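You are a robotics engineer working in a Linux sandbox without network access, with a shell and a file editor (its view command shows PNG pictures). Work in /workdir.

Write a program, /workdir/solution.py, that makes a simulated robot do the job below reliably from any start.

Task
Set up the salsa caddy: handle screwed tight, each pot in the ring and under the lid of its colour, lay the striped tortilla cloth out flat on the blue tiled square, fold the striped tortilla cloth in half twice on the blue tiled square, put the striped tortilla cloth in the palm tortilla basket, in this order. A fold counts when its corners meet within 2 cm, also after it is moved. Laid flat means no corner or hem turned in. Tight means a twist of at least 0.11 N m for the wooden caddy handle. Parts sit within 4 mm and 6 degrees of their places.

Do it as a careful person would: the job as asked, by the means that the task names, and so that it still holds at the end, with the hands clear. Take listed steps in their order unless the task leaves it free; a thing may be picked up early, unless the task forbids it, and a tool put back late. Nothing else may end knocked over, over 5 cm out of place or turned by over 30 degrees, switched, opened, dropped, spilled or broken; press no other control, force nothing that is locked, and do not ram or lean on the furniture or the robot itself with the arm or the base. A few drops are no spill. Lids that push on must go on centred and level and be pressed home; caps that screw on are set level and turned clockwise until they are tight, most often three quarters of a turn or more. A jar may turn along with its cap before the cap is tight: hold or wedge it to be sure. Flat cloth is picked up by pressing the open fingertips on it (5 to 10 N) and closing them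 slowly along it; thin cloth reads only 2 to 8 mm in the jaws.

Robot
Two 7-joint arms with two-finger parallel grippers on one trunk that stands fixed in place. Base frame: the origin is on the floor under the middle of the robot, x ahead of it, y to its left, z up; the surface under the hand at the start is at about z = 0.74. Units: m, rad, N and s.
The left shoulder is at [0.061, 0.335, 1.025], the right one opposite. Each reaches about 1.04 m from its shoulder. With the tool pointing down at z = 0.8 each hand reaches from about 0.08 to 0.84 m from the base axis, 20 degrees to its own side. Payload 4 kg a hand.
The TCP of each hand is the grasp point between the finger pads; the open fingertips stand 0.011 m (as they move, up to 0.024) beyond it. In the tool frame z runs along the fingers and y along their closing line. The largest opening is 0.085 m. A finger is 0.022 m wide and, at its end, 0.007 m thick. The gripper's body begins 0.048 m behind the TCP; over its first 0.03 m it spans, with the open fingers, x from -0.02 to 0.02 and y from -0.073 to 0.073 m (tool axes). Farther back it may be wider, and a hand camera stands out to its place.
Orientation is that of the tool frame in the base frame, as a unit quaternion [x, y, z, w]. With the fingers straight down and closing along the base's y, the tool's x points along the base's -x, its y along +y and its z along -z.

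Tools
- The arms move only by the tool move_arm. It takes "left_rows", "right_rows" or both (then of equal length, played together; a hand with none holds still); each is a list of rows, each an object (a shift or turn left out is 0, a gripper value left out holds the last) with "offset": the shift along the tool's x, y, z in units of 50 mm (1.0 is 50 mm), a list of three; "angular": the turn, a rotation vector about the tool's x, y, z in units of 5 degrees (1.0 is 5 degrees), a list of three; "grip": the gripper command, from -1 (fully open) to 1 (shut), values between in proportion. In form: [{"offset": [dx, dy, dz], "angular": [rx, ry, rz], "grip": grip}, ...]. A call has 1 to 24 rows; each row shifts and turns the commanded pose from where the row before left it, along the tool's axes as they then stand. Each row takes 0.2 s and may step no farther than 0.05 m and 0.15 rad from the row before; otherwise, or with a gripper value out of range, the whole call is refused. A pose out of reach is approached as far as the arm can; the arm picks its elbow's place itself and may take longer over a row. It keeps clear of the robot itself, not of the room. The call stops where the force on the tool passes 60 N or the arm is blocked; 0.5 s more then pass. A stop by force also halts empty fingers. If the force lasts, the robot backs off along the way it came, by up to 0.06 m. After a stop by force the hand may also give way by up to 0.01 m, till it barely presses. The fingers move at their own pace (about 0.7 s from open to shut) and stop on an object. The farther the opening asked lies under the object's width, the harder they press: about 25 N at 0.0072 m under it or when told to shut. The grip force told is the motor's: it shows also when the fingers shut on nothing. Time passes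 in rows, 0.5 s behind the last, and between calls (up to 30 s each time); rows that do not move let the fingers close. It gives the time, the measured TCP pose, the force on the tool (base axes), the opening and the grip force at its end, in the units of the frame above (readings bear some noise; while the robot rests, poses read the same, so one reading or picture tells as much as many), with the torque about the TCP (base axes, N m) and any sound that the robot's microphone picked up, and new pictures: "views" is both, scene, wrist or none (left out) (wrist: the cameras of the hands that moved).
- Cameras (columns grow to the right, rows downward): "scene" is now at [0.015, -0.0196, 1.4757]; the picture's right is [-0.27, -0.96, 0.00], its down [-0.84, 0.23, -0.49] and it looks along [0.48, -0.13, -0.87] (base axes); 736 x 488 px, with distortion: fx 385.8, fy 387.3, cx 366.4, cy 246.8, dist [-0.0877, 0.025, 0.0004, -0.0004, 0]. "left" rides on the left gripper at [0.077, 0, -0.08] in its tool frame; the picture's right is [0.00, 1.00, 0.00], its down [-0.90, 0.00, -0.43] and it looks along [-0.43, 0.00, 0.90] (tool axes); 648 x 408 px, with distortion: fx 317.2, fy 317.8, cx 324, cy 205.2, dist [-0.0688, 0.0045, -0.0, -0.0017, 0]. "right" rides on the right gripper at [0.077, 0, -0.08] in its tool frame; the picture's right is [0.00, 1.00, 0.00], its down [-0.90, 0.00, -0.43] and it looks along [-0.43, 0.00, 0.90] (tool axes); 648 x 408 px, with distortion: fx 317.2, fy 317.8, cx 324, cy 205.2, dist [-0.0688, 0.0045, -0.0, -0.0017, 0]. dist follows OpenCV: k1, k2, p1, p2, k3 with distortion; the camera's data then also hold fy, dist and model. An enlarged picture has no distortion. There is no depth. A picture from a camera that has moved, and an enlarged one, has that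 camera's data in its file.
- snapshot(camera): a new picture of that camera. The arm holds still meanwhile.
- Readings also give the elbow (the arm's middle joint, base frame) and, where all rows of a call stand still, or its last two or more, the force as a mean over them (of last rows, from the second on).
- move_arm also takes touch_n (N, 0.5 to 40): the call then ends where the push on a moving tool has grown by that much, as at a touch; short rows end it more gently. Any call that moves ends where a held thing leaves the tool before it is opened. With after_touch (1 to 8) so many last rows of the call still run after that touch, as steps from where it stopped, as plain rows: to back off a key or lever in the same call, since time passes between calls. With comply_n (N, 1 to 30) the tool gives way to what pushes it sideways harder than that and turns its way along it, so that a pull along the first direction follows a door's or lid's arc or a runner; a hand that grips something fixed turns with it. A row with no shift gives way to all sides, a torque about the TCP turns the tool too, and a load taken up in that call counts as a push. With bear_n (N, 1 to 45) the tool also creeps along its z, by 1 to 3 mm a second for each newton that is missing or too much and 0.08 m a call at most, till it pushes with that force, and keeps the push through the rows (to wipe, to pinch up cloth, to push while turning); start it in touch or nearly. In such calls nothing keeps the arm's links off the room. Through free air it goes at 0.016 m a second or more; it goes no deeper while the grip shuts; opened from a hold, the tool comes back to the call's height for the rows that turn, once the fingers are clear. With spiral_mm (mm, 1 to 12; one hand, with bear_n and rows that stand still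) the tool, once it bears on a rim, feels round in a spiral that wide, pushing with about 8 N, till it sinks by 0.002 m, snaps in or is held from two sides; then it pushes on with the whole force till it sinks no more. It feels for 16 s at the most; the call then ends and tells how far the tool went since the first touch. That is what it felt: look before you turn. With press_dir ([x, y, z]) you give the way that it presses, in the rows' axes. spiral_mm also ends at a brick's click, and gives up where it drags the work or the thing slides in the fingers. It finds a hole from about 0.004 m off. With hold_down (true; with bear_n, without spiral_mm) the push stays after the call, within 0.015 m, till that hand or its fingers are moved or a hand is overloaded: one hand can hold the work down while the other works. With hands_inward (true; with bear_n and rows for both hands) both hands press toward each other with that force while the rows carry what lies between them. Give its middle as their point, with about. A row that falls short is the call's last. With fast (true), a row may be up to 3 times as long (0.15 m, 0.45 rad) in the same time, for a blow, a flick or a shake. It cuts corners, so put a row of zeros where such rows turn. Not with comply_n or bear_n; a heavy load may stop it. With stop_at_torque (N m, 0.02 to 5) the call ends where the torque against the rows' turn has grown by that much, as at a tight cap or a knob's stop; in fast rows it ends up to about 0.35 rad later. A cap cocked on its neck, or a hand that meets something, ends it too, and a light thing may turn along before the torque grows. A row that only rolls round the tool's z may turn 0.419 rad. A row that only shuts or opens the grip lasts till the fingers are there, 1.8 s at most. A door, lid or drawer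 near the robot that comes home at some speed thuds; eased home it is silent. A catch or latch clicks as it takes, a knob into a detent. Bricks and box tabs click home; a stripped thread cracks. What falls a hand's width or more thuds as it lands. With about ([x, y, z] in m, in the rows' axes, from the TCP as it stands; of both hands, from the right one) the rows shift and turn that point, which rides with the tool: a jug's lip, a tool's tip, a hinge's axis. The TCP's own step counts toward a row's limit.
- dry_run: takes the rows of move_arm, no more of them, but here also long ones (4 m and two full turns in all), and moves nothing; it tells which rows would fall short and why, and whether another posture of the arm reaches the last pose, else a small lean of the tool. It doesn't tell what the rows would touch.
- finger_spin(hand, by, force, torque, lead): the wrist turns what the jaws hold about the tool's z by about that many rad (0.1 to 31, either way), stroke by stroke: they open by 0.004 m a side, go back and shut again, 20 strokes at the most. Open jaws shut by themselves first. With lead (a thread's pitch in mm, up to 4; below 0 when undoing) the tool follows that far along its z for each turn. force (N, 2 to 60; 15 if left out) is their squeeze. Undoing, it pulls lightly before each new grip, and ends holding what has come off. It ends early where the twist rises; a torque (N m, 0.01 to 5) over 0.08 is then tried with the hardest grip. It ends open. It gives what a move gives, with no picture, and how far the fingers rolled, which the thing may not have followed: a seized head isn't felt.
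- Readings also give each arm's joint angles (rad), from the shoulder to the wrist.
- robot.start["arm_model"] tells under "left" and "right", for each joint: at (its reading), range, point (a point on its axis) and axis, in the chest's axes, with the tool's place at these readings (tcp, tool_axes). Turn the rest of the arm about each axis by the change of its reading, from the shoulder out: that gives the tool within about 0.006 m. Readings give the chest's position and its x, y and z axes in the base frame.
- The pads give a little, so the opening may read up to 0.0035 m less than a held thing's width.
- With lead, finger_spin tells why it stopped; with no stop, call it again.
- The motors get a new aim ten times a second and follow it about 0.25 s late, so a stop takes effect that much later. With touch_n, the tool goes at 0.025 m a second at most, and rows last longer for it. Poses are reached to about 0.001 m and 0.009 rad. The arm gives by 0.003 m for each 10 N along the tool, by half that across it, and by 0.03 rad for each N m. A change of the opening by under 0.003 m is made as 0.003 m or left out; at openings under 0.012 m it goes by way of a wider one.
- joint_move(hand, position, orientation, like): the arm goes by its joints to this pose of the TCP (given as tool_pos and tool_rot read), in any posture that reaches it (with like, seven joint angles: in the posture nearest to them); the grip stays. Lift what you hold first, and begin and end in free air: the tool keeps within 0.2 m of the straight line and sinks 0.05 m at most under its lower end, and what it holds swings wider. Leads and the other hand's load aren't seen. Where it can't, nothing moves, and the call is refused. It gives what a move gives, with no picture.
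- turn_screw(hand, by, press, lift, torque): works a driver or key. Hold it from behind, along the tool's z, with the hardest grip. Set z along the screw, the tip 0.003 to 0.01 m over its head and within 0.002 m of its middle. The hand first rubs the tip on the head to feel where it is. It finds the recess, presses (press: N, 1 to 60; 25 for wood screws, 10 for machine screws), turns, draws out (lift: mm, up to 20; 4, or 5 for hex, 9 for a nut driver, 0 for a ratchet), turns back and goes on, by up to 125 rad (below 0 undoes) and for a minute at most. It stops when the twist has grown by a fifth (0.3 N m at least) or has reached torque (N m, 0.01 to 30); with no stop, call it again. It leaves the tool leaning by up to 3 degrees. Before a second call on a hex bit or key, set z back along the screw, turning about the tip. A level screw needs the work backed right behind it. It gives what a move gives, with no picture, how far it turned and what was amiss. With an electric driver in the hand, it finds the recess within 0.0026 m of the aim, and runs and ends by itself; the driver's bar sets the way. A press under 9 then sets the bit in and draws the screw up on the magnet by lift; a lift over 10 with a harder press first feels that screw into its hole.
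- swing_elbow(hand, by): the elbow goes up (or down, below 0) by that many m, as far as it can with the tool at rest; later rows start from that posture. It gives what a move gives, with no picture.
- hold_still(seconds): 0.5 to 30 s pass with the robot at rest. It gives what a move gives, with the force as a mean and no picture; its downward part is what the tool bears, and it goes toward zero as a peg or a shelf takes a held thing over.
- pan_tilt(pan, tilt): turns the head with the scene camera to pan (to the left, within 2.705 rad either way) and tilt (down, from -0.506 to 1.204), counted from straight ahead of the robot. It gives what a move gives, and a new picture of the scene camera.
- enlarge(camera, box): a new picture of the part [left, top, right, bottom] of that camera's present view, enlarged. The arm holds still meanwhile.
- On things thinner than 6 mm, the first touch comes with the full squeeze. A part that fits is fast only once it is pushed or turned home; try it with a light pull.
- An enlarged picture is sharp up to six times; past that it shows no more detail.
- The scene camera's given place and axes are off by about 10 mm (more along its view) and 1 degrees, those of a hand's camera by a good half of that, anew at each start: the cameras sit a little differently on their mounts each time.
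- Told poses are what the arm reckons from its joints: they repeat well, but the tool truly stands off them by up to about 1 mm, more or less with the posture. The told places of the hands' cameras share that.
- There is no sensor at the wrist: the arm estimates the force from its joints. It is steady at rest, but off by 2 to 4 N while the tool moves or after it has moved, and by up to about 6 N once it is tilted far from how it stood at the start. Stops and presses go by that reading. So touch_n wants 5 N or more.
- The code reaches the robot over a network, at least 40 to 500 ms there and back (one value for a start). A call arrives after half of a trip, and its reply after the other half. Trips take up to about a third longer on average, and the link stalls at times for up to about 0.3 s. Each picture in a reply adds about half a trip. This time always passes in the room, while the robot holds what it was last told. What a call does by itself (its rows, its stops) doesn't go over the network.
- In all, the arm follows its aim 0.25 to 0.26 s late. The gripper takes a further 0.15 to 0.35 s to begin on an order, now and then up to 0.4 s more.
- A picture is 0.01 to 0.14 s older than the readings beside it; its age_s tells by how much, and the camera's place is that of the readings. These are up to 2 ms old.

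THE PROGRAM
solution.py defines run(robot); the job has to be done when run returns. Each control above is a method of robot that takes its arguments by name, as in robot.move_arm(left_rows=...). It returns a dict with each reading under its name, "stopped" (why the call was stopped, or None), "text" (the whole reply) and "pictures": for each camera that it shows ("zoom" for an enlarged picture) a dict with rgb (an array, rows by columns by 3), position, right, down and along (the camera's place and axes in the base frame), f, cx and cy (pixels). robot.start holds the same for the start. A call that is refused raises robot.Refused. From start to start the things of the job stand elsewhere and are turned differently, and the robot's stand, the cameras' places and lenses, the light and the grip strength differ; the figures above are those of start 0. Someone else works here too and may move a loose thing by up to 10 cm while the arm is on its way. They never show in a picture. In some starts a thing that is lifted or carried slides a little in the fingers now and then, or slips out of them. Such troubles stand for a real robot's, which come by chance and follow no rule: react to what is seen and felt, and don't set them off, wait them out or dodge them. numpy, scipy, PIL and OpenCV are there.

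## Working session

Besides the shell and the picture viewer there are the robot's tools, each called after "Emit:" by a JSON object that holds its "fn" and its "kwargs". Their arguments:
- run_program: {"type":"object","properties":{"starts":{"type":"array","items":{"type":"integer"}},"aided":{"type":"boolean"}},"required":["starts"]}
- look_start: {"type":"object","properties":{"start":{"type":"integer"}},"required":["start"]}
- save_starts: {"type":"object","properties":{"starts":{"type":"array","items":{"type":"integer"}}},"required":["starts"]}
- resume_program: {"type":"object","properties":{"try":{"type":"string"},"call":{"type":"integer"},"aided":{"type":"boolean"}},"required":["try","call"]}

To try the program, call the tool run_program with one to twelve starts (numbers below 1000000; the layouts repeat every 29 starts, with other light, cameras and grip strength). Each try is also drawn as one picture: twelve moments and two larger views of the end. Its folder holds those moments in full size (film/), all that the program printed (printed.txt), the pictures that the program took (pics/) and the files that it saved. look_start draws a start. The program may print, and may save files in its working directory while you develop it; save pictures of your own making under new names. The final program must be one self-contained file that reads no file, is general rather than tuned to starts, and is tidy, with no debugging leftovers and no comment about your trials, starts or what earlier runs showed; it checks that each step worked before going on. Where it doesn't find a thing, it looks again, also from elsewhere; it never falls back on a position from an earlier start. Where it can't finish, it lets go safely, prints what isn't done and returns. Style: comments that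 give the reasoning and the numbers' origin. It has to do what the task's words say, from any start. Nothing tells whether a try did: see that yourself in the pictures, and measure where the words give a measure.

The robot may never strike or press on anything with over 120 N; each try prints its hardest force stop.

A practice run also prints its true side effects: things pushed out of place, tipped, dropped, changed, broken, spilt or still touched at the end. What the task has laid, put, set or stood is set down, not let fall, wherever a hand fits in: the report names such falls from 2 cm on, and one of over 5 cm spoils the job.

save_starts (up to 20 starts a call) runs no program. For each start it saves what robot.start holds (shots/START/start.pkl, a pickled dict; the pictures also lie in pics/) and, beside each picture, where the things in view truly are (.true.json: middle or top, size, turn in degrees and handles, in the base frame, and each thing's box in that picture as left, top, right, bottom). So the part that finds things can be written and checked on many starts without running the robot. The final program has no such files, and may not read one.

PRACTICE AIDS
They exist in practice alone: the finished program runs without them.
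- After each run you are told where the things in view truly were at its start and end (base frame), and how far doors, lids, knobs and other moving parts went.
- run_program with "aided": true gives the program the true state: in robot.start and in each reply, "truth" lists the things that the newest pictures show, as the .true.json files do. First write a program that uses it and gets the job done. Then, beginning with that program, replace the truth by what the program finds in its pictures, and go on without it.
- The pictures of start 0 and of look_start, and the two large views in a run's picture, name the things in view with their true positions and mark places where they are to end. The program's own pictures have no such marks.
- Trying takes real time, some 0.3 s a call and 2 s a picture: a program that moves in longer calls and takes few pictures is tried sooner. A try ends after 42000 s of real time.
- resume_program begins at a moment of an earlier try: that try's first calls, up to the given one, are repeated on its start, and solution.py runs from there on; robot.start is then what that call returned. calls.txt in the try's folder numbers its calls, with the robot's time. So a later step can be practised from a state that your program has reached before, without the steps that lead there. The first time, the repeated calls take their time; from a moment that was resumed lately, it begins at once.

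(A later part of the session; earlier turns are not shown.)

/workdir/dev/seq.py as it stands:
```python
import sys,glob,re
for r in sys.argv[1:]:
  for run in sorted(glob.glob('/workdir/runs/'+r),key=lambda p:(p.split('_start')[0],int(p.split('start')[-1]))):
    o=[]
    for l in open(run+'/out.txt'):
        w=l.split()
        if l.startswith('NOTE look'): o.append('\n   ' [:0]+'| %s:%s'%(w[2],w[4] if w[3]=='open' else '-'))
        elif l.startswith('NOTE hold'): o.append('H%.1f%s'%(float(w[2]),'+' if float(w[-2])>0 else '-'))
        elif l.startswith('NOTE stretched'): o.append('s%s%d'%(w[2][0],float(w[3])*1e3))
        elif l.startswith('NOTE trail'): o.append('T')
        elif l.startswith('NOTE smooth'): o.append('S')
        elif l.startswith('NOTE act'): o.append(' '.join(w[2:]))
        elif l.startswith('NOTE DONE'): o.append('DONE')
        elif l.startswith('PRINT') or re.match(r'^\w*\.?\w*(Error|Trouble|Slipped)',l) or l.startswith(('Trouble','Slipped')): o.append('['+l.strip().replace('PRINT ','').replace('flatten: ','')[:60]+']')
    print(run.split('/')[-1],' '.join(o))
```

```bash
cd /workdir/dev && grep -E -B1 "NOTE seat" ../runs/044_start85/out.txt | cut -c1-120;  grep -E "NOTE layout|PRINT|END" ../runs/044_start85/out.txt | cut -c1-220; python3 seq.py '028_start63' 028_start67 028_start76; for s in 63 67 76; do grep "NOTE look" ../runs/028_start$s/out.txt | awk '$5>0.94' | cut -c1-190; echo; done
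```

```text
  #25 move_arm t=547.0 real=88  r[3] p=[0.6191, -0.1236, 0.8333] F=[0.0, -0.3, 1.9] Mz=-0.05 o=0.018 g=18.6 q7=2.684 e=[
NOTE seat red lid (0, 0) -0.0008
--
  #52 move_arm t=614.3 real=192  r[3] p=[0.7183, -0.1704, 0.8321] F=[-0.8, 0.0, 3.7] Mz=-0.32 o=0.0176 g=19.4 q7=-1.173 
NOTE seat green lid (0, 0) -0.0019
--
  #84 move_arm t=679.2 real=314  r[3] p=[0.7077, -0.0583, 0.8315] F=[0.0, 0.0, 2.4] Mz=-0.31 o=0.018 g=19.4 q7=0.742 e=[
NOTE seat white lid (0, 0) -0.0018
NOTE layout stud [-0.1 -0.4] red pot s0.91 t1/0 e[ 0.  -0.6 -0.8] | green pot s0.92 t1/0 e[-0.5 -0.5 -0.8] | white pot s0.77 t1/0 e[-0.3 -0.6 -0.3] H 0.62 loose rl0.98 gl0.90 wl0.96
NOTE layout stud [-0.1 -0.2] red lid s0.88 t1/0 e[-0.1 -0.3  0.3] | green pot s0.95 t1/0 e[-0.6 -0.5 -0.8] | white pot s0.81 t0/0 e[-0.2 -0.6 -0.4] H 0.63 loose gl0.91 wl0.95
NOTE layout stud [-0.4 -0.3] red lid s0.89 t1/0 e[-0.3 -0.2  0.1] | green lid s0.51 t11/0 e[-2.  -1.9 -3.6] | white pot s0.81 t1/0 e[-0.1 -0.3 -0.5] H 0.68 loose wl0.93
NOTE layout stud [-0.1  0.1] red lid s0.88 t1/0 e[-0.2 -0.3  0.3] | green lid s0.58 t3/0 e[-1.5 -1.1 -0.4] | white lid s0.69 t5/0 e[-0.6 -0.  -0.2] H 0.57 loose
END stone caddy base [0.681, -0.117, 0.756] 0 [0.74, 0.772]
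END red salsa pot [0.617, -0.123, 0.779] 0 [0.758, 0.8]
END green salsa pot [0.718, -0.169, 0.779] 0 [0.758, 0.8]
END white cream pot [0.707, -0.058, 0.779] 0 [0.758, 0.8]
END red pot lid [0.618, -0.123, 0.809] 0 [0.794, 0.824]
END green pot lid [0.718, -0.169, 0.809] 0 [0.794, 0.824]
END white pot lid [0.708, -0.057, 0.809] 0 [0.794, 0.824]
END wooden caddy handle [0.681, -0.117, 0.82] 0 [0.758, 0.882]
028_start63 [place: the red pot did not go into its seat] CADDY@672 | 1:0.03 | 2:0.24 H0.5- sF263 | 3:0.31 H0.6+ sT147 | 4:0.54 H0.6+ sT184 | 5:0.67 H1.3+ sT217 | 6:0.88 S2:43 | 7:0.88 S3:38 | 8:0.91 S1:14 | 9:0.95 S0:9 | 10:0.96 H1.5- | 11:0.91 S2:41 | 12:0.97 S0:11 | 13:0.97 H1.5- | 14:0.94 S2:33 [a pose was out of reach] | 15:0.94 S1:12 | 16:0.96 S3:15 | 17:0.97 S0:10 | 18:0.97 H1.5- | 19:0.96 S2:13 | 20:0.96 S0:13 | 21:0.97 H1.6+ | 22:0.97 S1:14 END 419
028_start67 [place: stopped in row 12 (right hand): the held thing left t] CADDY@592 | 1:0.03 | 2:0.26 H0.5- sT168 | 3:0.53 H1.1+ sT232 | 4:0.88 S3:53 | 5:0.92 S2:18 | 6:0.93 S0:13 | 7:0.95 S1:15 | 8:0.96 H1.5+ | 9:0.94 S2:46 | 10:0.97 S0:13 | 11:0.97 S1:9 | 12:0.98 S3:9 | 13:0.98 H1.5+ | 14:0.99 S1:16 | 15:0.99 S0:11 | 16:0.99 H1.7+ | 17:0.99 S1:16 | 18:0.99 S0:11 | 19:0.98 S2:10 | 20:0.98 H1.5+ | 21:0.98 S2:17 | 22:0.98 S1:16 END 421
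028_start76 CADDY@733 | 1:- | 2:0.40 T | 3:0.49 H1.1+ sT200 | 4:0.78 H1.2- sF261 | 5:0.97 H1.5- | 6:0.97 H1.4- | 7:0.97 H1.5- | 8:0.97 H1.5- | 9:0.97 H1.6- | 10:0.97 H1.5- | 11:0.97 H1.5- | 12:0.97 H1.5- | 13:0.97 H1.5- | 14:0.98 H1.6- | 15:0.97 H1.4+ | 16:0.78 H1.5- | 17:0.97 H1.5- | 18:0.97 H1.5- | 19:0.97 H1.5+ sT243 | 20:0.97 H1.7+ | 21:0.97 H1.5+ | 22:0.97 H1.8+ END 405
NOTE look 9 open 0.95 sides [288. 292. 279. 283.] blunt [1. 2. 2. 0.] 0.95 [[143, 140, 2], [-148, 130, 1], [-146, -164, 1], [122, -142, 1]]
NOTE look 10 open 0.96 sides [294. 293. 273. 289.] blunt [3. 3. 2. 0.] 0.96 [[147, 152, 1], [-149, 145, 1], [-146, -150, 1], [123, -137, 5]]
NOTE look 12 open 0.97 sides [286. 293. 289. 286.] blunt [0. 2. 2. 2.] 0.98 [[147, 134, 1], [-142, 141, 1], [-159, -156, 3], [136, -158, 1]]
NOTE look 13 open 0.97 sides [290. 294. 283. 289.] blunt [0. 3. 2. 1.] 0.97 [[148, 152, 1], [-146, 149, 1], [-148, -147, 2], [142, -141, 1]]
NOTE look 16 open 0.96 sides [293. 292. 274. 289.] blunt [2. 2. 1. 1.] 0.96 [[150, 130, 1], [-144, 158, 1], [-170, -138, 1], [108, -161, 1]]
NOTE look 17 open 0.97 sides [287. 293. 284. 292.] blunt [2. 0. 1. 2.] 0.99 [[155, 132, 1], [-137, 130, 1], [-143, -165, 1], [148, -163, 1]]
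NOTE look 18 open 0.97 sides [291. 293. 281. 290.] blunt [4. 1. 2. 2.] 0.97 [[157, 151, 1], [-138, 147, 1], [-134, -149, 1], [152, -142, 1]]
NOTE look 19 open 0.96 sides [290. 287. 284. 287.] blunt [4. 2. 1. 2.] 0.97 [[145, 153, 1], [-145, 146, 1], [-140, -147, 2], [145, -136, 1]]
NOTE look 20 open 0.96 sides [284. 290. 289. 288.] blunt [2. 2. 1. 2.] 0.98 [[147, 146, 1], [-141, 138, 1], [-142, -154, 2], [150, -147, 1]]
NOTE look 21 open 0.97 sides [290. 290. 282. 292.] blunt [4. 2. 0. 1.] 0.97 [[152, 150, 1], [-142, 145, 1], [-138, -149, 3], [149, -145, 1]]
NOTE look 22 open 0.97 sides [287. 284. 293. 295.] blunt [2. 3. 4. 4.] 0.98 [[143, -152, 1], [147, 144, 1], [-148, 148, 3], [-148, -140, 1]]

NOTE look 7 open 0.95 sides [293. 289. 285. 278.] blunt [0. 1. 0. 6.] 0.96 [[173, 152, 1], [137, -118, 1], [-128, -143, 6], [-124, 148, 3]]
NOTE look 8 open 0.96 sides [291. 295. 291. 276.] blunt [1. 2. 3. 6.] 0.96 [[151, 152, 1], [123, -116, 1], [-149, -145, 4], [-146, 152, 3]]
NOTE look 10 open 0.97 sides [285. 290. 289. 290.] blunt [ 3.  2. 10.  4.] 0.97 [[150, -153, 2], [-129, -139, 1], [-150, 138, 6], [141, 143, 1]]
NOTE look 11 open 0.97 sides [290. 293. 285. 290.] blunt [ 3.  1. 10.  5.] 0.99 [[147, -150, 2], [-128, -134, 1], [-149, 145, 3], [146, 147, 1]]
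NOTE look 12 open 0.98 sides [287. 294. 291. 289.] blunt [ 3.  2. 12.  4.] 0.98 [[143, -151, 2], [-135, -137, 1], [-155, 142, 5], [137, 144, 1]]
NOTE look 13 open 0.98 sides [291. 290. 288. 293.] blunt [ 4.  1. 11.  0.] 0.99 [[146, -155, 3], [-132, -133, 1], [-149, 145, 5], [147, 144, 1]]
NOTE look 14 open 0.99 sides [293. 288. 292. 296.] blunt [ 3. 11.  2.  5.] 1.0 [[-153, -149, 8], [-135, 129, 1], [145, 147, 3], [143, -151, 1]]
NOTE look 15 open 0.99 sides [294. 292. 294. 292.] blunt [ 4. 11.  2.  5.] 0.99 [[-155, -153, 4], [-138, 129, 1], [141, 146, 3], [140, -150, 1]]
NOTE look 16 open 0.99 sides [294. 289. 292. 291.] blunt [ 1. 12.  2.  4.] 0.98 [[-157, -147, 5], [-134, 134, 1], [143, 148, 2], [136, -147, 1]]
NOTE look 17 open 0.99 sides [293. 288. 294. 296.] blunt [ 2. 11.  2.  5.] 0.99 [[-154, -150, 6], [-137, 131, 1], [144, 149, 3], [142, -148, 1]]
NOTE look 18 open 0.99 sides [292. 291. 293. 291.] blunt [ 2. 11.  2.  4.] 0.99 [[-156, -149, 3], [-135, 134, 1], [143, 148, 3], [140, -147, 1]]
NOTE look 19 open 0.98 sides [293. 290. 289. 293.] blunt [ 2. 11.  2.  4.] 0.98 [[-155, -146, 4], [-134, 136, 1], [146, 150, 3], [138, -145, 1]]
NOTE look 20 open 0.98 sides [289. 289. 293. 292.] blunt [ 0. 10.  2.  4.] 0.98 [[-157, -148, 4], [-134, 134, 1], [143, 149, 3], [139, -147, 1]]
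NOTE look 21 open 0.98 sides [291. 290. 289. 295.] blunt [ 3.  2. 11.  3.] 0.98 [[143, -146, 2], [-138, -127, 1], [-153, 149, 3], [142, 152, 1]]
NOTE look 22 open 0.98 sides [289. 288. 290. 293.] blunt [ 3.  1. 11.  1.] 0.98 [[144, -149, 2], [-137, -133, 1], [-154, 146, 2], [139, 148, 1]]

NOTE look 5 open 0.97 sides [289. 295. 290. 286.] blunt [ 5.  3.  3. 28.] 0.98 [[-144, -145, 1], [110, -101, 18], [147, 151, 1], [-144, 153, 1]]
NOTE look 6 open 0.97 sides [288. 296. 290. 287.] blunt [ 4.  4.  3. 29.] 0.97 [[-144, -147, 1], [111, -105, 18], [149, 147, 1], [-142, 151, 1]]
NOTE look 7 open 0.97 sides [288. 297. 290. 286.] blunt [ 4.  3.  5. 28.] 0.97 [[-144, -147, 1], [111, -104, 18], [148, 148, 1], [-143, 151, 1]]
NOTE look 8 open 0.97 sides [288. 297. 288. 287.] blunt [ 4.  3.  4. 28.] 0.97 [[-144, -148, 1], [110, -106, 19], [148, 146, 1], [-143, 150, 1]]
NOTE look 9 open 0.97 sides [288. 298. 291. 286.] blunt [ 4.  3.  5. 29.] 0.98 [[-144, -150, 1], [111, -109, 19], [150, 143, 1], [-142, 148, 1]]
NOTE look 10 open 0.97 sides [289. 298. 290. 286.] blunt [ 4.  5.  3. 29.] 0.98 [[-144, -149, 1], [112, -107, 19], [149, 145, 1], [-142, 150, 1]]
NOTE look 11 open 0.97 sides [289. 296. 289. 287.] blunt [ 3.  4.  4. 29.] 0.98 [[-144, -148, 1], [111, -107, 19], [146, 145, 1], [-143, 150, 1]]
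NOTE look 12 open 0.97 sides [289. 297. 290. 287.] blunt [ 3.  3.  4. 30.] 0.98 [[-145, -148, 1], [110, -108, 19], [148, 144, 1], [-144, 149, 1]]
NOTE look 13 open 0.97 sides [289. 297. 290. 288.] blunt [ 4.  3.  4. 29.] 0.98 [[-145, -148, 2], [110, -108, 19], [148, 145, 1], [-143, 151, 1]]
NOTE look 14 open 0.98 sides [289. 298. 292. 286.] blunt [ 3.  4.  4. 29.] 0.97 [[-145, -148, 1], [111, -107, 19], [149, 145, 1], [-142, 151, 1]]
NOTE look 15 open 0.97 sides [289. 298. 289. 286.] blunt [ 3.  4.  5. 29.] 0.97 [[-144, -145, 1], [110, -104, 19], [148, 148, 1], [-144, 153, 1]]
NOTE look 17 open 0.97 sides [293. 297. 283. 288.] blunt [ 5.  3.  5. 30.] 0.96 [[-145, -148, 1], [106, -104, 23], [148, 148, 1], [-144, 151, 1]]
NOTE look 18 open 0.97 sides [293. 297. 286. 288.] blunt [ 4.  4.  4. 32.] 0.97 [[-145, -147, 1], [104, -102, 16], [150, 146, 1], [-140, 151, 1]]
NOTE look 19 open 0.97 sides [290. 297. 285. 289.] blunt [ 5.  3.  6. 31.] 0.97 [[-144, -150, 1], [106, -104, 22], [146, 149, 1], [-145, 149, 1]]
NOTE look 20 open 0.97 sides [294. 282. 291. 296.] blunt [ 5.  3. 30.  6.] 0.99 [[-153, 144, 1], [-108, -99, 15], [144, -148, 2], [144, 147, 1]]
NOTE look 21 open 0.97 sides [286. 290. 292. 295.] blunt [ 3. 33.  4.  3.] 0.98 [[145, 144, 1], [-106, 103, 15], [-152, -147, 5], [142, -152, 1]]
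NOTE look 22 open 0.97 sides [288. 286. 294. 296.] blunt [ 5. 31.  5.  5.] 0.98 [[144, 151, 2], [-107, 105, 16], [-149, -145, 5], [144, -147, 1]]
```

```bash
cd /workdir/dev; ls; wc -l src/*; cat src/00_head.py src/20_motion.py
```

```text
build.py
c0.py
common.py
dbg.py
ed.py
full.py
jl.py
kin.py
last.sh
lk.py
logs.py
looks.py
mock.py
montage.py
pa.py
pm.py
res.py
resumed.py
seq.py
sol.py
src
t.py
t_b.py
t_b2.py
t_base.py
t_base2.py
t_c0.py
t_c1.py
t_c2.py
t_c3.py
t_cal.py
t_cal2.py
t_cal3.py
t_col.py
t_hold.py
t_in.py
t_l2.py
t_lay.py
t_mock.py
t_prof.py
t_rim.py
t_rim2.py
t_room.py
t_slide.py
t_v.py
var.py
vars.py
x1.py
x2.py
x3.py
xlib.py
y1.py
y2.py
y3.py
y4.py
y5.py
y6.py
z1.py
z10.py
z11.py
z2.py
z3.py
z4.py
z5.py
z6.py
z7.py
z8.py
z8r.py
z9.py
zz.py
  145 src/00_head.py
  148 src/10_camera.py
  210 src/20_motion.py
  235 src/30_parts.py
  284 src/40_caddy.py
  205 src/50_sheet.py
  150 src/55_grip.py
  314 src/60_cloth.py
   53 src/90_main.py
 1744 total
"""Set up the salsa caddy, then spread, fold and put away the tortilla cloth."""
import functools
import itertools

import cv2
import numpy as np
from scipy import ndimage
from scipy.optimize import least_squares
from scipy.spatial.transform import Rotation

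cv2.setNumThreads(1)

TABLE = 0.74                # height of the work top, from the task
UP = np.array([0.0, 0.0, 1.0])
HANDS = ("left", "right")
SIDE = {"left": 1, "right": -1}


class Trouble(Exception):
    """A step did not work; the message says what was seen or felt."""


class Slipped(Trouble):
    """What a hand held has left it."""


# ---------------------------------------------------------------- geometry

def unit(v):
    v = np.asarray(v, float)
    return v / np.maximum(np.linalg.norm(v, axis=-1, keepdims=True), 1e-12)


def dist(a, b):
    """Distance in the plane of the table."""
    return float(np.hypot(a[0] - b[0], a[1] - b[1]))


def heading(v):
    return float(np.arctan2(v[1], v[0]))


def toward(angle):
    return np.array([np.cos(angle), np.sin(angle)])


def wrap(angle, period=2 * np.pi):
    return (angle + period / 2) % period - period / 2


def above(xy, height):
    """The point that stands `height` over the table at xy."""
    xy = np.asarray(xy, float)[..., :2]
    return np.concatenate([xy, np.full(xy.shape[:-1] + (1,), TABLE + height)], axis=-1)


def turned(rotvec):
    return Rotation.from_rotvec(rotvec).as_matrix()


def rotvec_of(matrix):
    return Rotation.from_matrix(matrix).as_rotvec()


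def swing(a, b):
    """Rotation vector of the shortest turn that takes direction a to b."""
    axis = np.cross(a, b)
    return unit(axis) * np.arctan2(np.linalg.norm(axis), np.dot(a, b))


class Frame:
    """A place and a turn on the table."""

    def __init__(self, centre, yaw=0.0):
        self.centre, self.yaw = np.array(centre[:2], float), float(yaw)
        self.axes = np.array([toward(yaw), toward(yaw + np.pi / 2)])

    def world(self, local):
        return self.centre + np.asarray(local, float) @ self.axes

    def local(self, point):
        return (np.asarray(point, float)[..., :2] - self.centre) @ self.axes.T


class Chart:
    """A map of a part of the table: rows run along the frame's x, columns along its y."""

    def __init__(self, frame, x_range, y_range, cell):
        self.frame, self.cell = frame, cell
        self.origin = np.array([x_range[0], y_range[0]])
        grid = np.meshgrid(np.arange(*x_range, cell), np.arange(*y_range, cell), indexing="ij")
        self.xy = frame.world(np.stack(grid, axis=-1)).astype(np.float32)

    def point(self, row_col):
        return self.frame.world(self.origin + np.asarray(row_col, float) * self.cell)

    def index(self, point):
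        return (self.frame.local(point) - self.origin) / self.cell

    def read(self, layer, points):
        """Values of a layer of this chart at points of the table; 0 outside it."""
        where = np.moveaxis(self.index(points), -1, 0)
        return ndimage.map_coordinates(layer.astype(np.float32, copy=False), where, order=1)


def disc(radius):
    return cv2.getStructuringElement(cv2.MORPH_ELLIPSE, (2 * radius + 1, 2 * radius + 1))


def opened(mask, radius):
    return cv2.morphologyEx(mask.astype(np.uint8), cv2.MORPH_OPEN, disc(radius)) > 0


def closed(mask, radius):
    return cv2.morphologyEx(mask.astype(np.uint8), cv2.MORPH_CLOSE, disc(radius)) > 0


def grown(mask, radius):
    return cv2.dilate(mask.astype(np.uint8), disc(radius)) > 0


def main_blob(mask, weight=None):
    """The connected part of a mask that holds the most weight (the most cells, if none)."""
    labels, count = ndimage.label(mask)
    if count == 0:
        return mask
    sums = ndimage.sum(mask if weight is None else weight, labels, np.arange(1, count + 1))
    return labels == 1 + np.argmax(sums)


def outline(mask):
    """(row, column) points round the largest blob of a mask."""
    contours, _ = cv2.findContours(mask.astype(np.uint8), cv2.RETR_EXTERNAL, cv2.CHAIN_APPROX_NONE)
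    return max(contours, key=cv2.contourArea)[:, 0, ::-1]


def bounding_box(points, near_yaw=0.0):
    """Smallest rectangle round points: its frame (within 45 degrees of near_yaw) and its sides."""
    _, _, angle = cv2.minAreaRect(np.asarray(points * 1000, np.float32))
    frame = Frame((0, 0), near_yaw + wrap(np.radians(angle) - near_yaw, np.pi / 2))
    local = frame.local(points)
    low, high = local.min(axis=0), local.max(axis=0)
    return Frame(frame.world((low + high) / 2), frame.yaw), high - low


# ---------------------------------------------------------------- arms

OPEN = 0.085                # largest opening of a gripper
ROW_TIME = 0.2
CAMERA_AT = np.array([0.077, 0.0, -0.08])       # a hand's camera, in its tool frame
SHOULDER = {hand: np.array([0.06, 0.33 * SIDE[hand], 1.025]) for hand in HANDS}
WRIST_BACK = 0.31           # from the TCP back to the wrist's bend (arm_model)
WRIST_RANGE = (0.26, 0.725)     # from the shoulder: the elbow's ends give 0.243 and 0.735


def pointing_down(yaw, lean=(0, 0, 0)):
    """Tool orientation with the fingers down and closing across the direction `yaw`. The camera
    stands on the side opposite to `yaw` and looks that way. `lean` is a further rotation vector."""
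    return turned(lean) @ turned(yaw * UP) @ np.diag([-1.0, 1.0, -1.0])


def fingertips(opening):
    """How far the fingertips stand beyond the TCP: they swing on 57 mm links, from 0.024 m shut
    to 0.011 m open."""
    return 0.024 - 0.057 + np.sqrt(0.057 ** 2 - ((opening - 0.012) / 2) ** 2)


def yaw_and_lean(rot):
    lean = swing(-UP, rot[:, 2])
    return heading(-(turned(-lean) @ rot)[:, 0]), lean


def wrist_turn(hand, pos, yaw):
    """About how far from the middle of its range (+-3.05) the last joint stands at this yaw."""
    return wrap(yaw - np.pi - heading(np.asarray(pos)[:2] - SHOULDER[hand][:2]))


def within_reach(hand, place, rot, carried=(0, 0, 0), level_jaws=False):
    """The pose that has the tool's point `carried` at `place`, leaning from `rot` only as far as
    the arm's reach demands. With level_jaws it leans about the closing line, so that both
    fingertips stay at one height."""
    axis = rot[:, 1] if level_jaws else unit(np.cross(place - SHOULDER[hand], UP))
    angles = np.arange(-90, 91) * 0.01
    rots = turned(angles[:, None] * axis) @ rot
    reach = np.linalg.norm(place - rots @ np.add(carried, (0, 0, WRIST_BACK)) - SHOULDER[hand], axis=1)
    best = rots[np.argmin(1000 * np.abs(reach - np.clip(reach, *WRIST_RANGE)) + np.abs(angles))]
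    return place - best @ carried, best


def reaching(hand, pos, yaw, lean=(0, 0, 0)):
    return within_reach(hand, pos, pointing_down(yaw, lean))


def looking(hand, eye, yaw=np.pi, lean=(0, 0, 0)):
    """The pose that puts the hand's camera at `eye`. Tipped by 0.25 rad, the part of its picture
    that the fingers leave free is centred on what lies straight below; `lean` turns it from there."""
    return within_reach(hand, eye, pointing_down(yaw, lean) @ turned([0, 0.25, 0]), CAMERA_AT)


class Leg:
    """One straight stretch of a move. poses: {hand: (position, orientation) or None to stay};
    opening: of those hands' jaws, set at once, or (from, to) to go there evenly."""

    def __init__(self, poses, speed=0.22, opening=None, rows=1):
        self.poses, self.speed, self.opening, self.rows = poses, speed, opening, rows


class Rig:
    """The robot's controls, in terms of poses in the base frame."""

    def __init__(self, robot):
        self.robot, self.state = robot, robot.start
        self.mounts = {camera: np.zeros(6) for camera in ("scene",) + HANDS}
        self.head = robot.start["pictures"].get("scene")

    def call(self, control, **arguments):
        try:
            reply = getattr(self.robot, control)(**arguments)
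        except self.robot.Refused as refusal:
            raise Trouble(f"{control} was refused: {refusal}") from None
        if "left_tool_pos" in reply:
            self.state = reply
        return reply

    def pos(self, hand):
        return np.array(self.state[f"{hand}_tool_pos"])

    def rot(self, hand):
        return Rotation.from_quat(self.state[f"{hand}_tool_rot"]).as_matrix()

    def opening(self, hand):
        return self.state[f"{hand}_opening"]

    def force(self, hand):
        return np.array(self.state.get(f"{hand}_mean force", self.state[f"{hand}_ft_force"]))

    def shifted(self, hand, shift):
        return self.pos(hand) + shift, self.rot(hand)

    def raised(self, hand, height):
        """The present pose, moved up to `height` over the table if it is lower."""
        return self.shifted(hand, UP * max(0.0, TABLE + height - self.pos(hand)[2]))

    def rows(self, legs):
        """The rows of move_arm for these legs. Position, yaw and lean change evenly, and the yaw
        goes the way round that stays within the last joint's range."""
        hands = [hand for hand in HANDS if any(hand in leg.poses for leg in legs)]
        rows, now = {hand: [] for hand in hands}, {}
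        for hand in hands:
            pos, (yaw, lean) = self.pos(hand), yaw_and_lean(self.rot(hand))
            by_joint = np.pi + heading(pos - SHOULDER[hand]) - SIDE[hand] * self.state[f"{hand}_joint angles"][6]
            now[hand] = np.concatenate([pos, [by_joint + wrap(yaw - by_joint)], lean])
        for leg in legs:
            goal, count = dict(now), leg.rows
            for hand, pose in leg.poses.items():
                if pose is None:
                    continue
                yaw, lean = yaw_and_lean(pose[1])
                middle = np.pi + heading(pose[0] - SHOULDER[hand])
                yaw = now[hand][3] + wrap(yaw - now[hand][3])
                if abs(yaw - middle) > np.pi and abs(yaw - now[hand][3]) > 0.3:
                    yaw = middle + wrap(yaw - middle)
                goal[hand] = np.concatenate([pose[0], [yaw], lean])
                change = goal[hand] - now[hand]
                # The wrist keeps to the speed too: a quick lean swings the elbow, and the tool strays.
                way = max(np.linalg.norm(change[:3]), WRIST_BACK * np.linalg.norm(change[4:]))
                count = max(count, way / (leg.speed * ROW_TIME), np.linalg.norm(change[3:]) / 0.13)     # 0.15 rad is allowed
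            count = int(np.ceil(count))
            for hand in hands:
                steps = np.linspace(now[hand], goal[hand], count + 1)
                for number, (a, b) in enumerate(zip(steps, steps[1:]), 1):
                    rot = pointing_down(a[3], a[4:])
                    row = {"offset": (rot.T @ (b[:3] - a[:3]) / 0.05).tolist(),
                           "angular": (rotvec_of(rot.T @ pointing_down(b[3], b[4:])) / np.radians(5)).tolist()}
                    if leg.opening is not None and hand in leg.poses:
                        first, last = np.broadcast_to(leg.opening, 2)
                        width = first + (last - first) * number / count
                        row["grip"] = float(np.clip(1 - 2 * width / OPEN, -1, 1))
                    rows[hand].append(row)
            now = goal
        return rows

    def move(self, *legs, **options):
        """Run the legs. Returns whether a stop that was asked for (touch_n, stop_at_torque)
        ended them; any other stop, or a pose out of reach, raises Trouble."""
        rows = self.rows(legs)
        for first in range(0, len(next(iter(rows.values()))), 24):
            reply = self.call("move_arm", **{f"{hand}_rows": part[first:first + 24] for hand, part in rows.items()},
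                              **options)
            if reply["stopped"] and "asked" in reply["stopped"]:
                return True
            if reply["stopped"]:
                raise (Slipped if "left the tool" in reply["stopped"] else Trouble)(reply["stopped"])
            if "out of reach" in reply["text"]:
                raise Trouble("a pose was out of reach")
        return False

    def go(self, hand, pose=None, speed=0.22, opening=None, rows=1, **options):
        return self.move(Leg({hand: pose}, speed, opening, rows), **options)

    def can_move(self, *legs):
        """Whether the arms can follow these legs (at most 24 rows are asked about, spread evenly)."""
        merged = {}
        for hand, rows in self.rows(legs).items():
            merged[f"{hand}_rows"] = []
            for group in np.array_split(np.arange(len(rows)), min(24, len(rows))):
                shift, rot = np.zeros(3), np.eye(3)
                for number in group:
                    shift = shift + rot @ rows[number]["offset"]
                    rot = rot @ turned(np.radians(5) * np.array(rows[number]["angular"]))
                merged[f"{hand}_rows"].append({"offset": shift.tolist(),
                                               "angular": (rotvec_of(rot) / np.radians(5)).tolist()})
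        return "would fall short" not in self.call("dry_run", **merged)["text"]

    def home(self, hand):
        """High up beside the work, the elbow straight up, the last joint in mid-range."""
        if self.pos(hand)[2] < TABLE + 0.22:
            self.go(hand, reaching(hand, above(self.pos(hand), 0.24), *yaw_and_lean(self.rot(hand))))
        self.call("joint_move", hand=hand, position=[0.46, 0.40 * SIDE[hand], TABLE + 0.31],
                  orientation=Rotation.from_matrix(pointing_down(np.pi)).as_quat().tolist(),
                  like=[-0.17, 0.27, 0.0, 1.55, 0.0, 1.3, 0.17])

    def unwind(self, hand):
        """Work close to the shoulder winds the first joints up toward their ends; undo that."""
        angles = self.state[f"{hand}_joint angles"]
        if abs(angles[0]) > 1.5 or abs(angles[2]) > 0.7:
            self.home(hand)

    def snap(self, camera):
        return View(self.call("snapshot", camera=camera)["pictures"][camera], camera, self.mounts[camera])

    def look(self, poses):
        """Take the open hands to these poses; returns their cameras' views."""
        self.move(Leg(poses, opening=OPEN))
        return [self.snap(hand) for hand in poses]

    def look_from(self, hand, xy, height, yaw=np.pi, lean=(0, 0, 0)):
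        return self.look({hand: looking(hand, above(xy, height), yaw, lean)})[0]

    def turn_head(self, xy):
        """Aim the scene camera, which stands 0.74 m over the table, at a point on it."""
        tilt = min(np.arctan2(0.74, np.hypot(*xy[:2])), 1.2)
        self.head = self.call("pan_tilt", pan=heading(xy), tilt=float(tilt))["pictures"]["scene"]
        return View(self.head, "scene", self.mounts["scene"])

    def zoom(self, xy, radius):
        """The scene camera's enlarged view of the table within `radius` of xy."""
        ring = above(xy[:2] + radius * toward(np.arange(8) * np.pi / 4).T, 0.02)
        pixels = View(self.head, "scene", self.mounts["scene"]).project(ring)
        size = np.array(self.head["rgb"].shape[1::-1])
        low, high = np.clip(pixels.min(axis=0), 0, size - 60), np.clip(pixels.max(axis=0), 60, size)
        box = [int(value) for value in (*low, *high)]
        return View(self.call("enlarge", camera="scene", box=box)["pictures"]["zoom"], "scene", self.mounts["scene"])
```

```bash
cd /workdir/dev; cat src/40_caddy.py
```

```text
# ---------------------------------------------------------------- setting up the caddy

# For each kind of part: its width in the jaws, the opening to come down with, and the TCP's height
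# over its foot. The pads then cover a pot's upright wall, a lid's knob and the handle's head.
GRASP = {"pot": (0.057, 0.072, 0.040), "lid": (0.016, 0.036, 0.040), "handle": (0.028, 0.05, 0.104)}
# How far over its seat a part may stop and yet have gone in. The handle's bore takes the stud from
# 1.2 mm off and sinks from 14 to 5 mm, where the thread begins; rims stop a pot at 12, a lid at 6 mm.
SUNK = {"handle": 0.009, "pot": 0.003, "lid": 0.003}
TIGHT = 0.16                # N m: the task's 0.11, and more than the reading's noise on top
WRIST_LIMIT = 2.7           # of the last joint's 3.05 rad


def room_for_hand(angle):
    """How far from the mounted handle the tool's axis must stay, by the angle between its yaw and
    the way to the handle: first the hand's flat back faces it, then its knuckles, then its camera."""
    return np.interp(np.abs(wrap(angle)), [0.5, 1.2, np.pi], [0.062, 0.11, 0.14])


class Caddy:
    """Builds the caddy with the right hand, on whose side all its parts lie."""

    hand = "right"

    def __init__(self, rig, square):
        self.rig, self.square = rig, square
        self.layout, self.lidded = None, set()
        self.held = None        # the part in the jaws, in the tool's frame

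    def survey(self):
        """Look over the table right of the square; if that fails, again from higher and wider."""
        close = [(x, y, 0.33) for x, y in ((-0.08, -0.1), (-0.1, -0.3), (-0.08, -0.5), (0.12, -0.44), (0.03, -0.3),
                                           (0.12, -0.16))]
        wide = [(x, y, 0.42) for x, y in ((0.1, 0.0), (-0.1, 0.0), (-0.05, -0.2), (-0.12, -0.4), (-0.05, -0.6),
                                          (0.14, -0.55), (0.16, -0.38), (0.14, -0.22))]
        for stations in (close, wide):
            self.rig.unwind(self.hand)
            views = [self.rig.look_from(self.hand, self.square.world((x, y)), height) for x, y, height in stations]
            try:
                self.layout = Layout(views, Chart(self.square, (-0.26, 0.34), (-0.68, 0.12), 0.0025), self.lidded)
                return self.layout
            except Trouble:
                if stations is wide:
                    raise

    def look_closer(self, part):
        """Fit a leaning or badly seen part again, from three sides of its own axis."""
        rim, views = part.at(PROFILE[part.kind][0][1]), []
        for side in OUTWARD[::20]:
            way = unit(part.axis * [0.6, 0.6, 1] + [*0.25 * side, 0])
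            views.append(self.rig.look_from(self.hand, rim + 0.26 * way / way[2], 0.31, lean=swing(UP, way) / 2))
        closer = fit_leaning(views, part.kind, part.colour, rim)
        note("closer", part, closer)
        if closer.support < 0.5:
            raise Trouble(f"the {part} was not made out")
        part.foot, part.axis = closer.foot, closer.axis

    def confirm(self, part):
        """Make sure by a new picture that nobody has moved the part since it was found."""
        again = fit_part([self.rig.snap(self.hand)], part, (0.005, 0.003, 0.002), (0.3, 0.3, *UPRIGHT[2:]))
        note("stands", part, again.support, dist(again.foot, part.foot))
        if again.support < 0.3 or dist(again.foot, part.foot) > 0.004:
            raise Trouble(f"the {part} is no longer where it was seen")

    def confirm_base(self):
        """The same for the base, whose rings the hand hides: there must be stone just inside its
        edge and none just outside. That holds on 0.8 of it, or on under 0.45 if it is 25 mm off."""
        view = self.rig.snap(self.hand)
        grey = tint(cv2.GaussianBlur(view.rgb, (0, 0), 1.5), "grey")
        inner, outer = (view.project(above(self.layout.stud[:2] + (BASE_RADIUS + margin) * OUTWARD, PLATE))
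                        for margin in (-0.006, 0.009))
        clear = view.shows(outer) & (outer[:, 1] < FINGER_OUTLINE[:, 1].min())
        borne_out = clear & (view.at_pixels(inner, grey) > view.at_pixels(outer, grey) + 0.1)
        note("base", borne_out.sum(), clear.sum())
        if borne_out.sum() <= 0.58 * clear.sum():
            raise Trouble("the base is no longer where it was seen")

    def grasp_yaw(self, part, wanted):
        """The yaw that keeps the fingers clearest of the part's neighbours and the camera clear of
        the handle; among equally good ones, the nearest to the wrist turn that is wanted."""
        def merit(turn):
            along = toward(middle + turn)
            fingers = [part.at(0.03)[:2] + side * (GRASP[part.kind][1] / 2 + 0.008) * along[::-1] * [1, -1]
                       for side in (-1, 1)]
            room = [dist(finger, place) - radius for finger in fingers
                    for place, radius, top in self.layout.obstacles(part) if TABLE + top > part.at(0.015)[2]]
            to_handle = self.layout.stud - part.at(0.12)
            room.append(np.hypot(*to_handle[:2]) - room_for_hand(middle + turn - heading(to_handle)))
            return (0 if part.kind == "handle" else min(min(room), 0.03)) - 0.002 * abs(turn - wanted)

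        middle = np.pi + heading(part.foot - SHOULDER[self.hand])
        return middle + max(np.arange(-2.2, 2.21, 0.1), key=merit)

    def pick(self, part, wanted_turn=0.0):
        """Take a part along its own axis, and right it slowly, so that nothing slops over."""
        rig, hand = self.rig, self.hand
        width, opening, height = GRASP[part.kind]
        if part.kind != "handle" and (part.tilt > 0.1 or part.support < 0.7):
            self.look_closer(part)
        rig.unwind(hand)
        yaw = self.grasp_yaw(part, wanted_turn)
        lean = swing(UP, part.axis) * (part.tilt > 0.1)     # less than 6 degrees is the fit's noise
        pos, rot = reaching(hand, part.at(height), yaw, lean)
        near = pos - 0.045 * rot[:, 2]
        rig.move(Leg({hand: reaching(hand, above(near, 0.2), yaw)}, opening=OPEN),
                 Leg({hand: within_reach(hand, near, rot)}))
        self.confirm(part)
        rig.move(Leg({hand: None}, opening=opening), Leg({hand: (pos + 0.02 * part.axis, rot)}, 0.06))
        if rig.go(hand, (pos, rot), 0.025, touch_n=8):
            raise Trouble(f"the fingers met something on the way to the {part}")
        rig.move(Leg({hand: None}, opening=(opening, width), rows=3), Leg({hand: None}, opening=0))
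        if abs(rig.opening(hand) - width) > 0.005:
            raise Trouble(f"the jaws read {rig.opening(hand):.3f} m, not the width of the {part}")
        # The pads centre and align the part along their closing line, the tool's y.
        axis = unit(rig.rot(hand).T @ turned(lean) @ UP * [1, 0, 1])
        middle = rig.rot(hand).T @ (part.at(height) - rig.pos(hand)) * [1, 0, 1]
        self.held = Part(part.kind, part.colour, middle - height * axis, axis)
        rig.move(*(Leg({hand: self.holding_at(part.foot + lift * UP, yaw)}, 0.03) for lift in (0.009, 0.02)))

    def held_now(self):
        pos, rot, held = self.rig.pos(self.hand), self.rig.rot(self.hand), self.held
        return Part(held.kind, held.colour, pos + rot @ held.foot, rot @ held.axis)

    def holding_at(self, foot, yaw, axis=UP):
        """The pose that has the held part along an axis, with its foot at this point."""
        lean = swing(pointing_down(yaw) @ self.held.axis, axis)
        return within_reach(self.hand, foot, pointing_down(yaw, lean), self.held.foot)

    def check_hold(self):
        if abs(self.rig.opening(self.hand) - GRASP[self.held.kind][0]) > 0.008:
            raise Trouble(f"the {self.held} slipped out of the fingers")

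    def route(self, part, goal, yaw):
        """Poses that carry the held part to over `goal`: low, but 15 mm clear of what it crosses,
        and round the mounted handle, which is taller than the fingers are long."""
        hand, stud, start = self.hand, self.layout.stud[:2], self.held_now().foot[:2]
        share = np.linspace(0, 1, 13)
        first = wrist_turn(hand, start, yaw_and_lean(self.rig.rot(hand))[0])
        turns = first + (wrist_turn(hand, goal, yaw) - first) * share
        yaws = turns + np.pi + np.linspace(*(heading(end[:2] - SHOULDER[hand][:2]) for end in (start, goal)), len(share))
        points = np.linspace(start, goal[:2], len(share))
        if part.kind != "handle":
            bearings = heading(start - stud) + wrap(heading(goal[:2] - stud) - heading(start - stud)) * share
            radii = np.maximum(np.linspace(dist(start, stud), dist(goal, stud), len(share)),
                               room_for_hand(yaws - bearings - np.pi) + 0.004)
            points[1:-1] = (stud + radii[:, None] * toward(bearings).T)[1:-1]
        heights = [max([BOARD] + [top for place, radius, top in self.layout.obstacles(part)
                                  if dist(point, place) < radius + 0.055]) + 0.015 for point in points]
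        heights = ndimage.maximum_filter1d(heights, 3)
        heights = np.minimum(np.maximum.accumulate(heights), np.maximum.accumulate(heights[::-1])[::-1])
        return [self.holding_at(above(point, height), angle) for point, height, angle in zip(points, heights, yaws)]

    def follow(self, poses):
        speeds = 0.03 + 0.07 * np.sin(np.linspace(0, np.pi, len(poses)))      # no jolt at either end
        self.rig.move(*(Leg({self.hand: pose}, speed) for pose, speed in zip(poses, speeds)))

    def lower(self, foot, yaw):
        """Lower the held part till it touches; returns how far over `foot` its own foot stopped."""
        self.rig.go(self.hand, self.holding_at(foot - 0.006 * UP, yaw), 0.015, touch_n=6)
        return self.held_now().foot[2] - foot[2]

    def release(self, kind):
        self.rig.go(self.hand, opening=GRASP[kind][1])
        self.held = None
        pos, rot = self.rig.shifted(self.hand, 0.035 * UP)
        self.rig.move(Leg({self.hand: within_reach(self.hand, pos, rot)}, 0.06),
                      Leg({self.hand: reaching(self.hand, above(pos, 0.2), yaw_and_lean(rot)[0])}, 0.15))

    def bring(self, part, goal, yaw):
        """Carry a part to `goal` and set it in. If that fails, as when it has slid in the fingers,
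        put it back."""
        way = []
        try:
            self.pick(part, wrist_turn(self.hand, goal, yaw))
            way = self.route(part, goal, yaw)
            self.follow(way)
            self.check_hold()
            self.confirm_base()
            self.set_in(goal, yaw)
        except Trouble:
            if way and self.rig.opening(self.hand) > GRASP[part.kind][0] - 0.008:
                self.follow(way[::-1])
                self.lower(above(part.foot, 0), yaw_and_lean(way[0][1])[0])
            raise
        finally:
            self.release(part.kind)

    def push_home(self, foot, yaw):
        """The same for a lid. Salsa wells out round the plug of one that creeps shut, so it comes
        down in a single row to 2 mm short of its seat, and is pressed home from there."""
        self.rig.go(self.hand, self.holding_at(foot + 0.049 * UP, yaw), 0.08)
        self.rig.move(*(Leg({self.hand: self.holding_at(foot + height * UP, yaw)}, speed)
                        for height, speed in ((0.002, 0.249), (-0.003, 0.015))))
        return self.held_now().foot[2] - foot[2]

    def set_in(self, goal, yaw):
        """Set the held part in at the aim or, if it lands on an edge there, on circles round it."""
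        kind = self.held.kind
        for offset in [(0, 0), *0.0018 * OUTWARD[::10], *0.0033 * OUTWARD[::5]][:None if kind == "handle" else 7]:
            aim = goal + [*offset, 0]
            self.rig.go(self.hand, self.holding_at(aim + 0.018 * UP, yaw), 0.05)
            gap = (self.push_home if kind == "lid" else self.lower)(aim, yaw)
            note("seat", self.held, offset, gap)
            if gap < SUNK[kind]:
                return
            self.rig.go(self.hand, self.rig.shifted(self.hand, 0.013 * UP))
            self.check_hold()
        raise Trouble(f"the {self.held} did not go into its seat")

    def tighten(self):
        """Spin the handle down its five turns of 1.25 mm thread, and prove the twist."""
        rig, hand = self.rig, self.hand
        _, opening, height = GRASP["handle"]
        pos = self.layout.handle.at(height)
        yaw = np.pi + heading(pos - SHOULDER[hand])
        rig.unwind(hand)
        rig.move(Leg({hand: reaching(hand, above(pos, 0.2), yaw)}, opening=OPEN),
                 Leg({hand: reaching(hand, pos + 0.045 * UP, yaw)}))
        try:
            self.confirm_base()
            rig.go(hand, reaching(hand, pos, yaw), 0.06, opening)
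            for _ in range(6):      # a call turns about 15 rad at most
                if rig.call("finger_spin", hand=hand, by=15, force=20, torque=0.16, lead=1.25)["stopped"]:
                    if any(self.twist(angle) > TIGHT for angle in (0.03, 0.06, 0.12)):
                        return self.make_room()
            raise Trouble("the handle did not get tight")
        finally:
            self.release("handle")

    def twist(self, angle):
        """The torque with which the handle resists a small further turn. The reading drifts while
        the arm moves, so it is taken at rest, against the reading once the jaws have let go."""
        rig, hand = self.rig, self.hand
        rig.go(hand, opening=0)
        rig.go(hand, (rig.pos(hand), turned(-angle * UP) @ rig.rot(hand)), rows=4)
        twisting = rig.state[f"{hand}_moment"][2]
        rig.go(hand, opening=GRASP["handle"][1])
        note("twist", angle, twisting - rig.state[f"{hand}_moment"][2])
        return twisting - rig.state[f"{hand}_moment"][2]

    def make_room(self):
        """If the base crowds the square, or its far ring is beyond an upright hand's reach, lift it
        aside by its handle, by less than the 5 cm allowed."""
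        rig, hand, layout = self.rig, self.hand, self.layout

        def lack(shift):
            crowding = self.square.local(layout.stud + shift)[1] + BASE_RADIUS + SQUARE / 2 + 0.03
            beyond = max(dist(ring + shift, SHOULDER[hand]) for ring in layout.rings.values()) - 0.705
            blocked = any(dist(layout.stud + shift, part.foot) < BASE_RADIUS + RIM + 0.01
                          for part in layout.loose.values())
            return max(crowding, 0) + 2 * max(beyond, 0) + (0.1 + 10 * blocked) * np.linalg.norm(shift)

        shift = min((np.append(length * way, 0) for length in (0, 0.022, 0.033, 0.044) for way in OUTWARD), key=lack)
        if lack(0 * shift) - lack(shift) > 0.01:
            rig.go(hand, opening=0)
            rig.move(*(Leg({hand: rig.shifted(hand, step)}, 0.025) for step in (0.012 * UP, shift + 0.012 * UP, shift)))

    def mount_handle(self):
        if not self.survey().handle_on:
            stud = self.layout.stud
            self.bring(self.layout.handle, stud, np.pi + heading(stud - SHOULDER[self.hand]))
            if not self.survey().handle_on:
                raise Trouble("the handle does not stand on the stud")
        self.tighten()
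        self.layout = None

    def place(self, kind, colour):
        """One pot or lid; the survey that checks it also serves the next part."""
        layout = self.layout or self.survey()
        try:
            if (kind, colour) in layout.loose:
                goal = above(layout.rings[colour], SEAT[kind])
                # The hand's flat back goes toward the handle, as far as the wrist's range allows.
                yaw = heading(layout.stud - goal)
                turn = wrist_turn(self.hand, goal, yaw)
                self.bring(layout.loose[kind, colour], goal, yaw - turn + np.clip(turn, -WRIST_LIMIT, WRIST_LIMIT))
                if kind == "lid":
                    self.lidded.add(colour)
                if (kind, colour) in self.survey().loose:
                    raise Trouble(f"the {colour} {kind} is not seen in its place")
        except Trouble:
            self.layout = None
            raise
```

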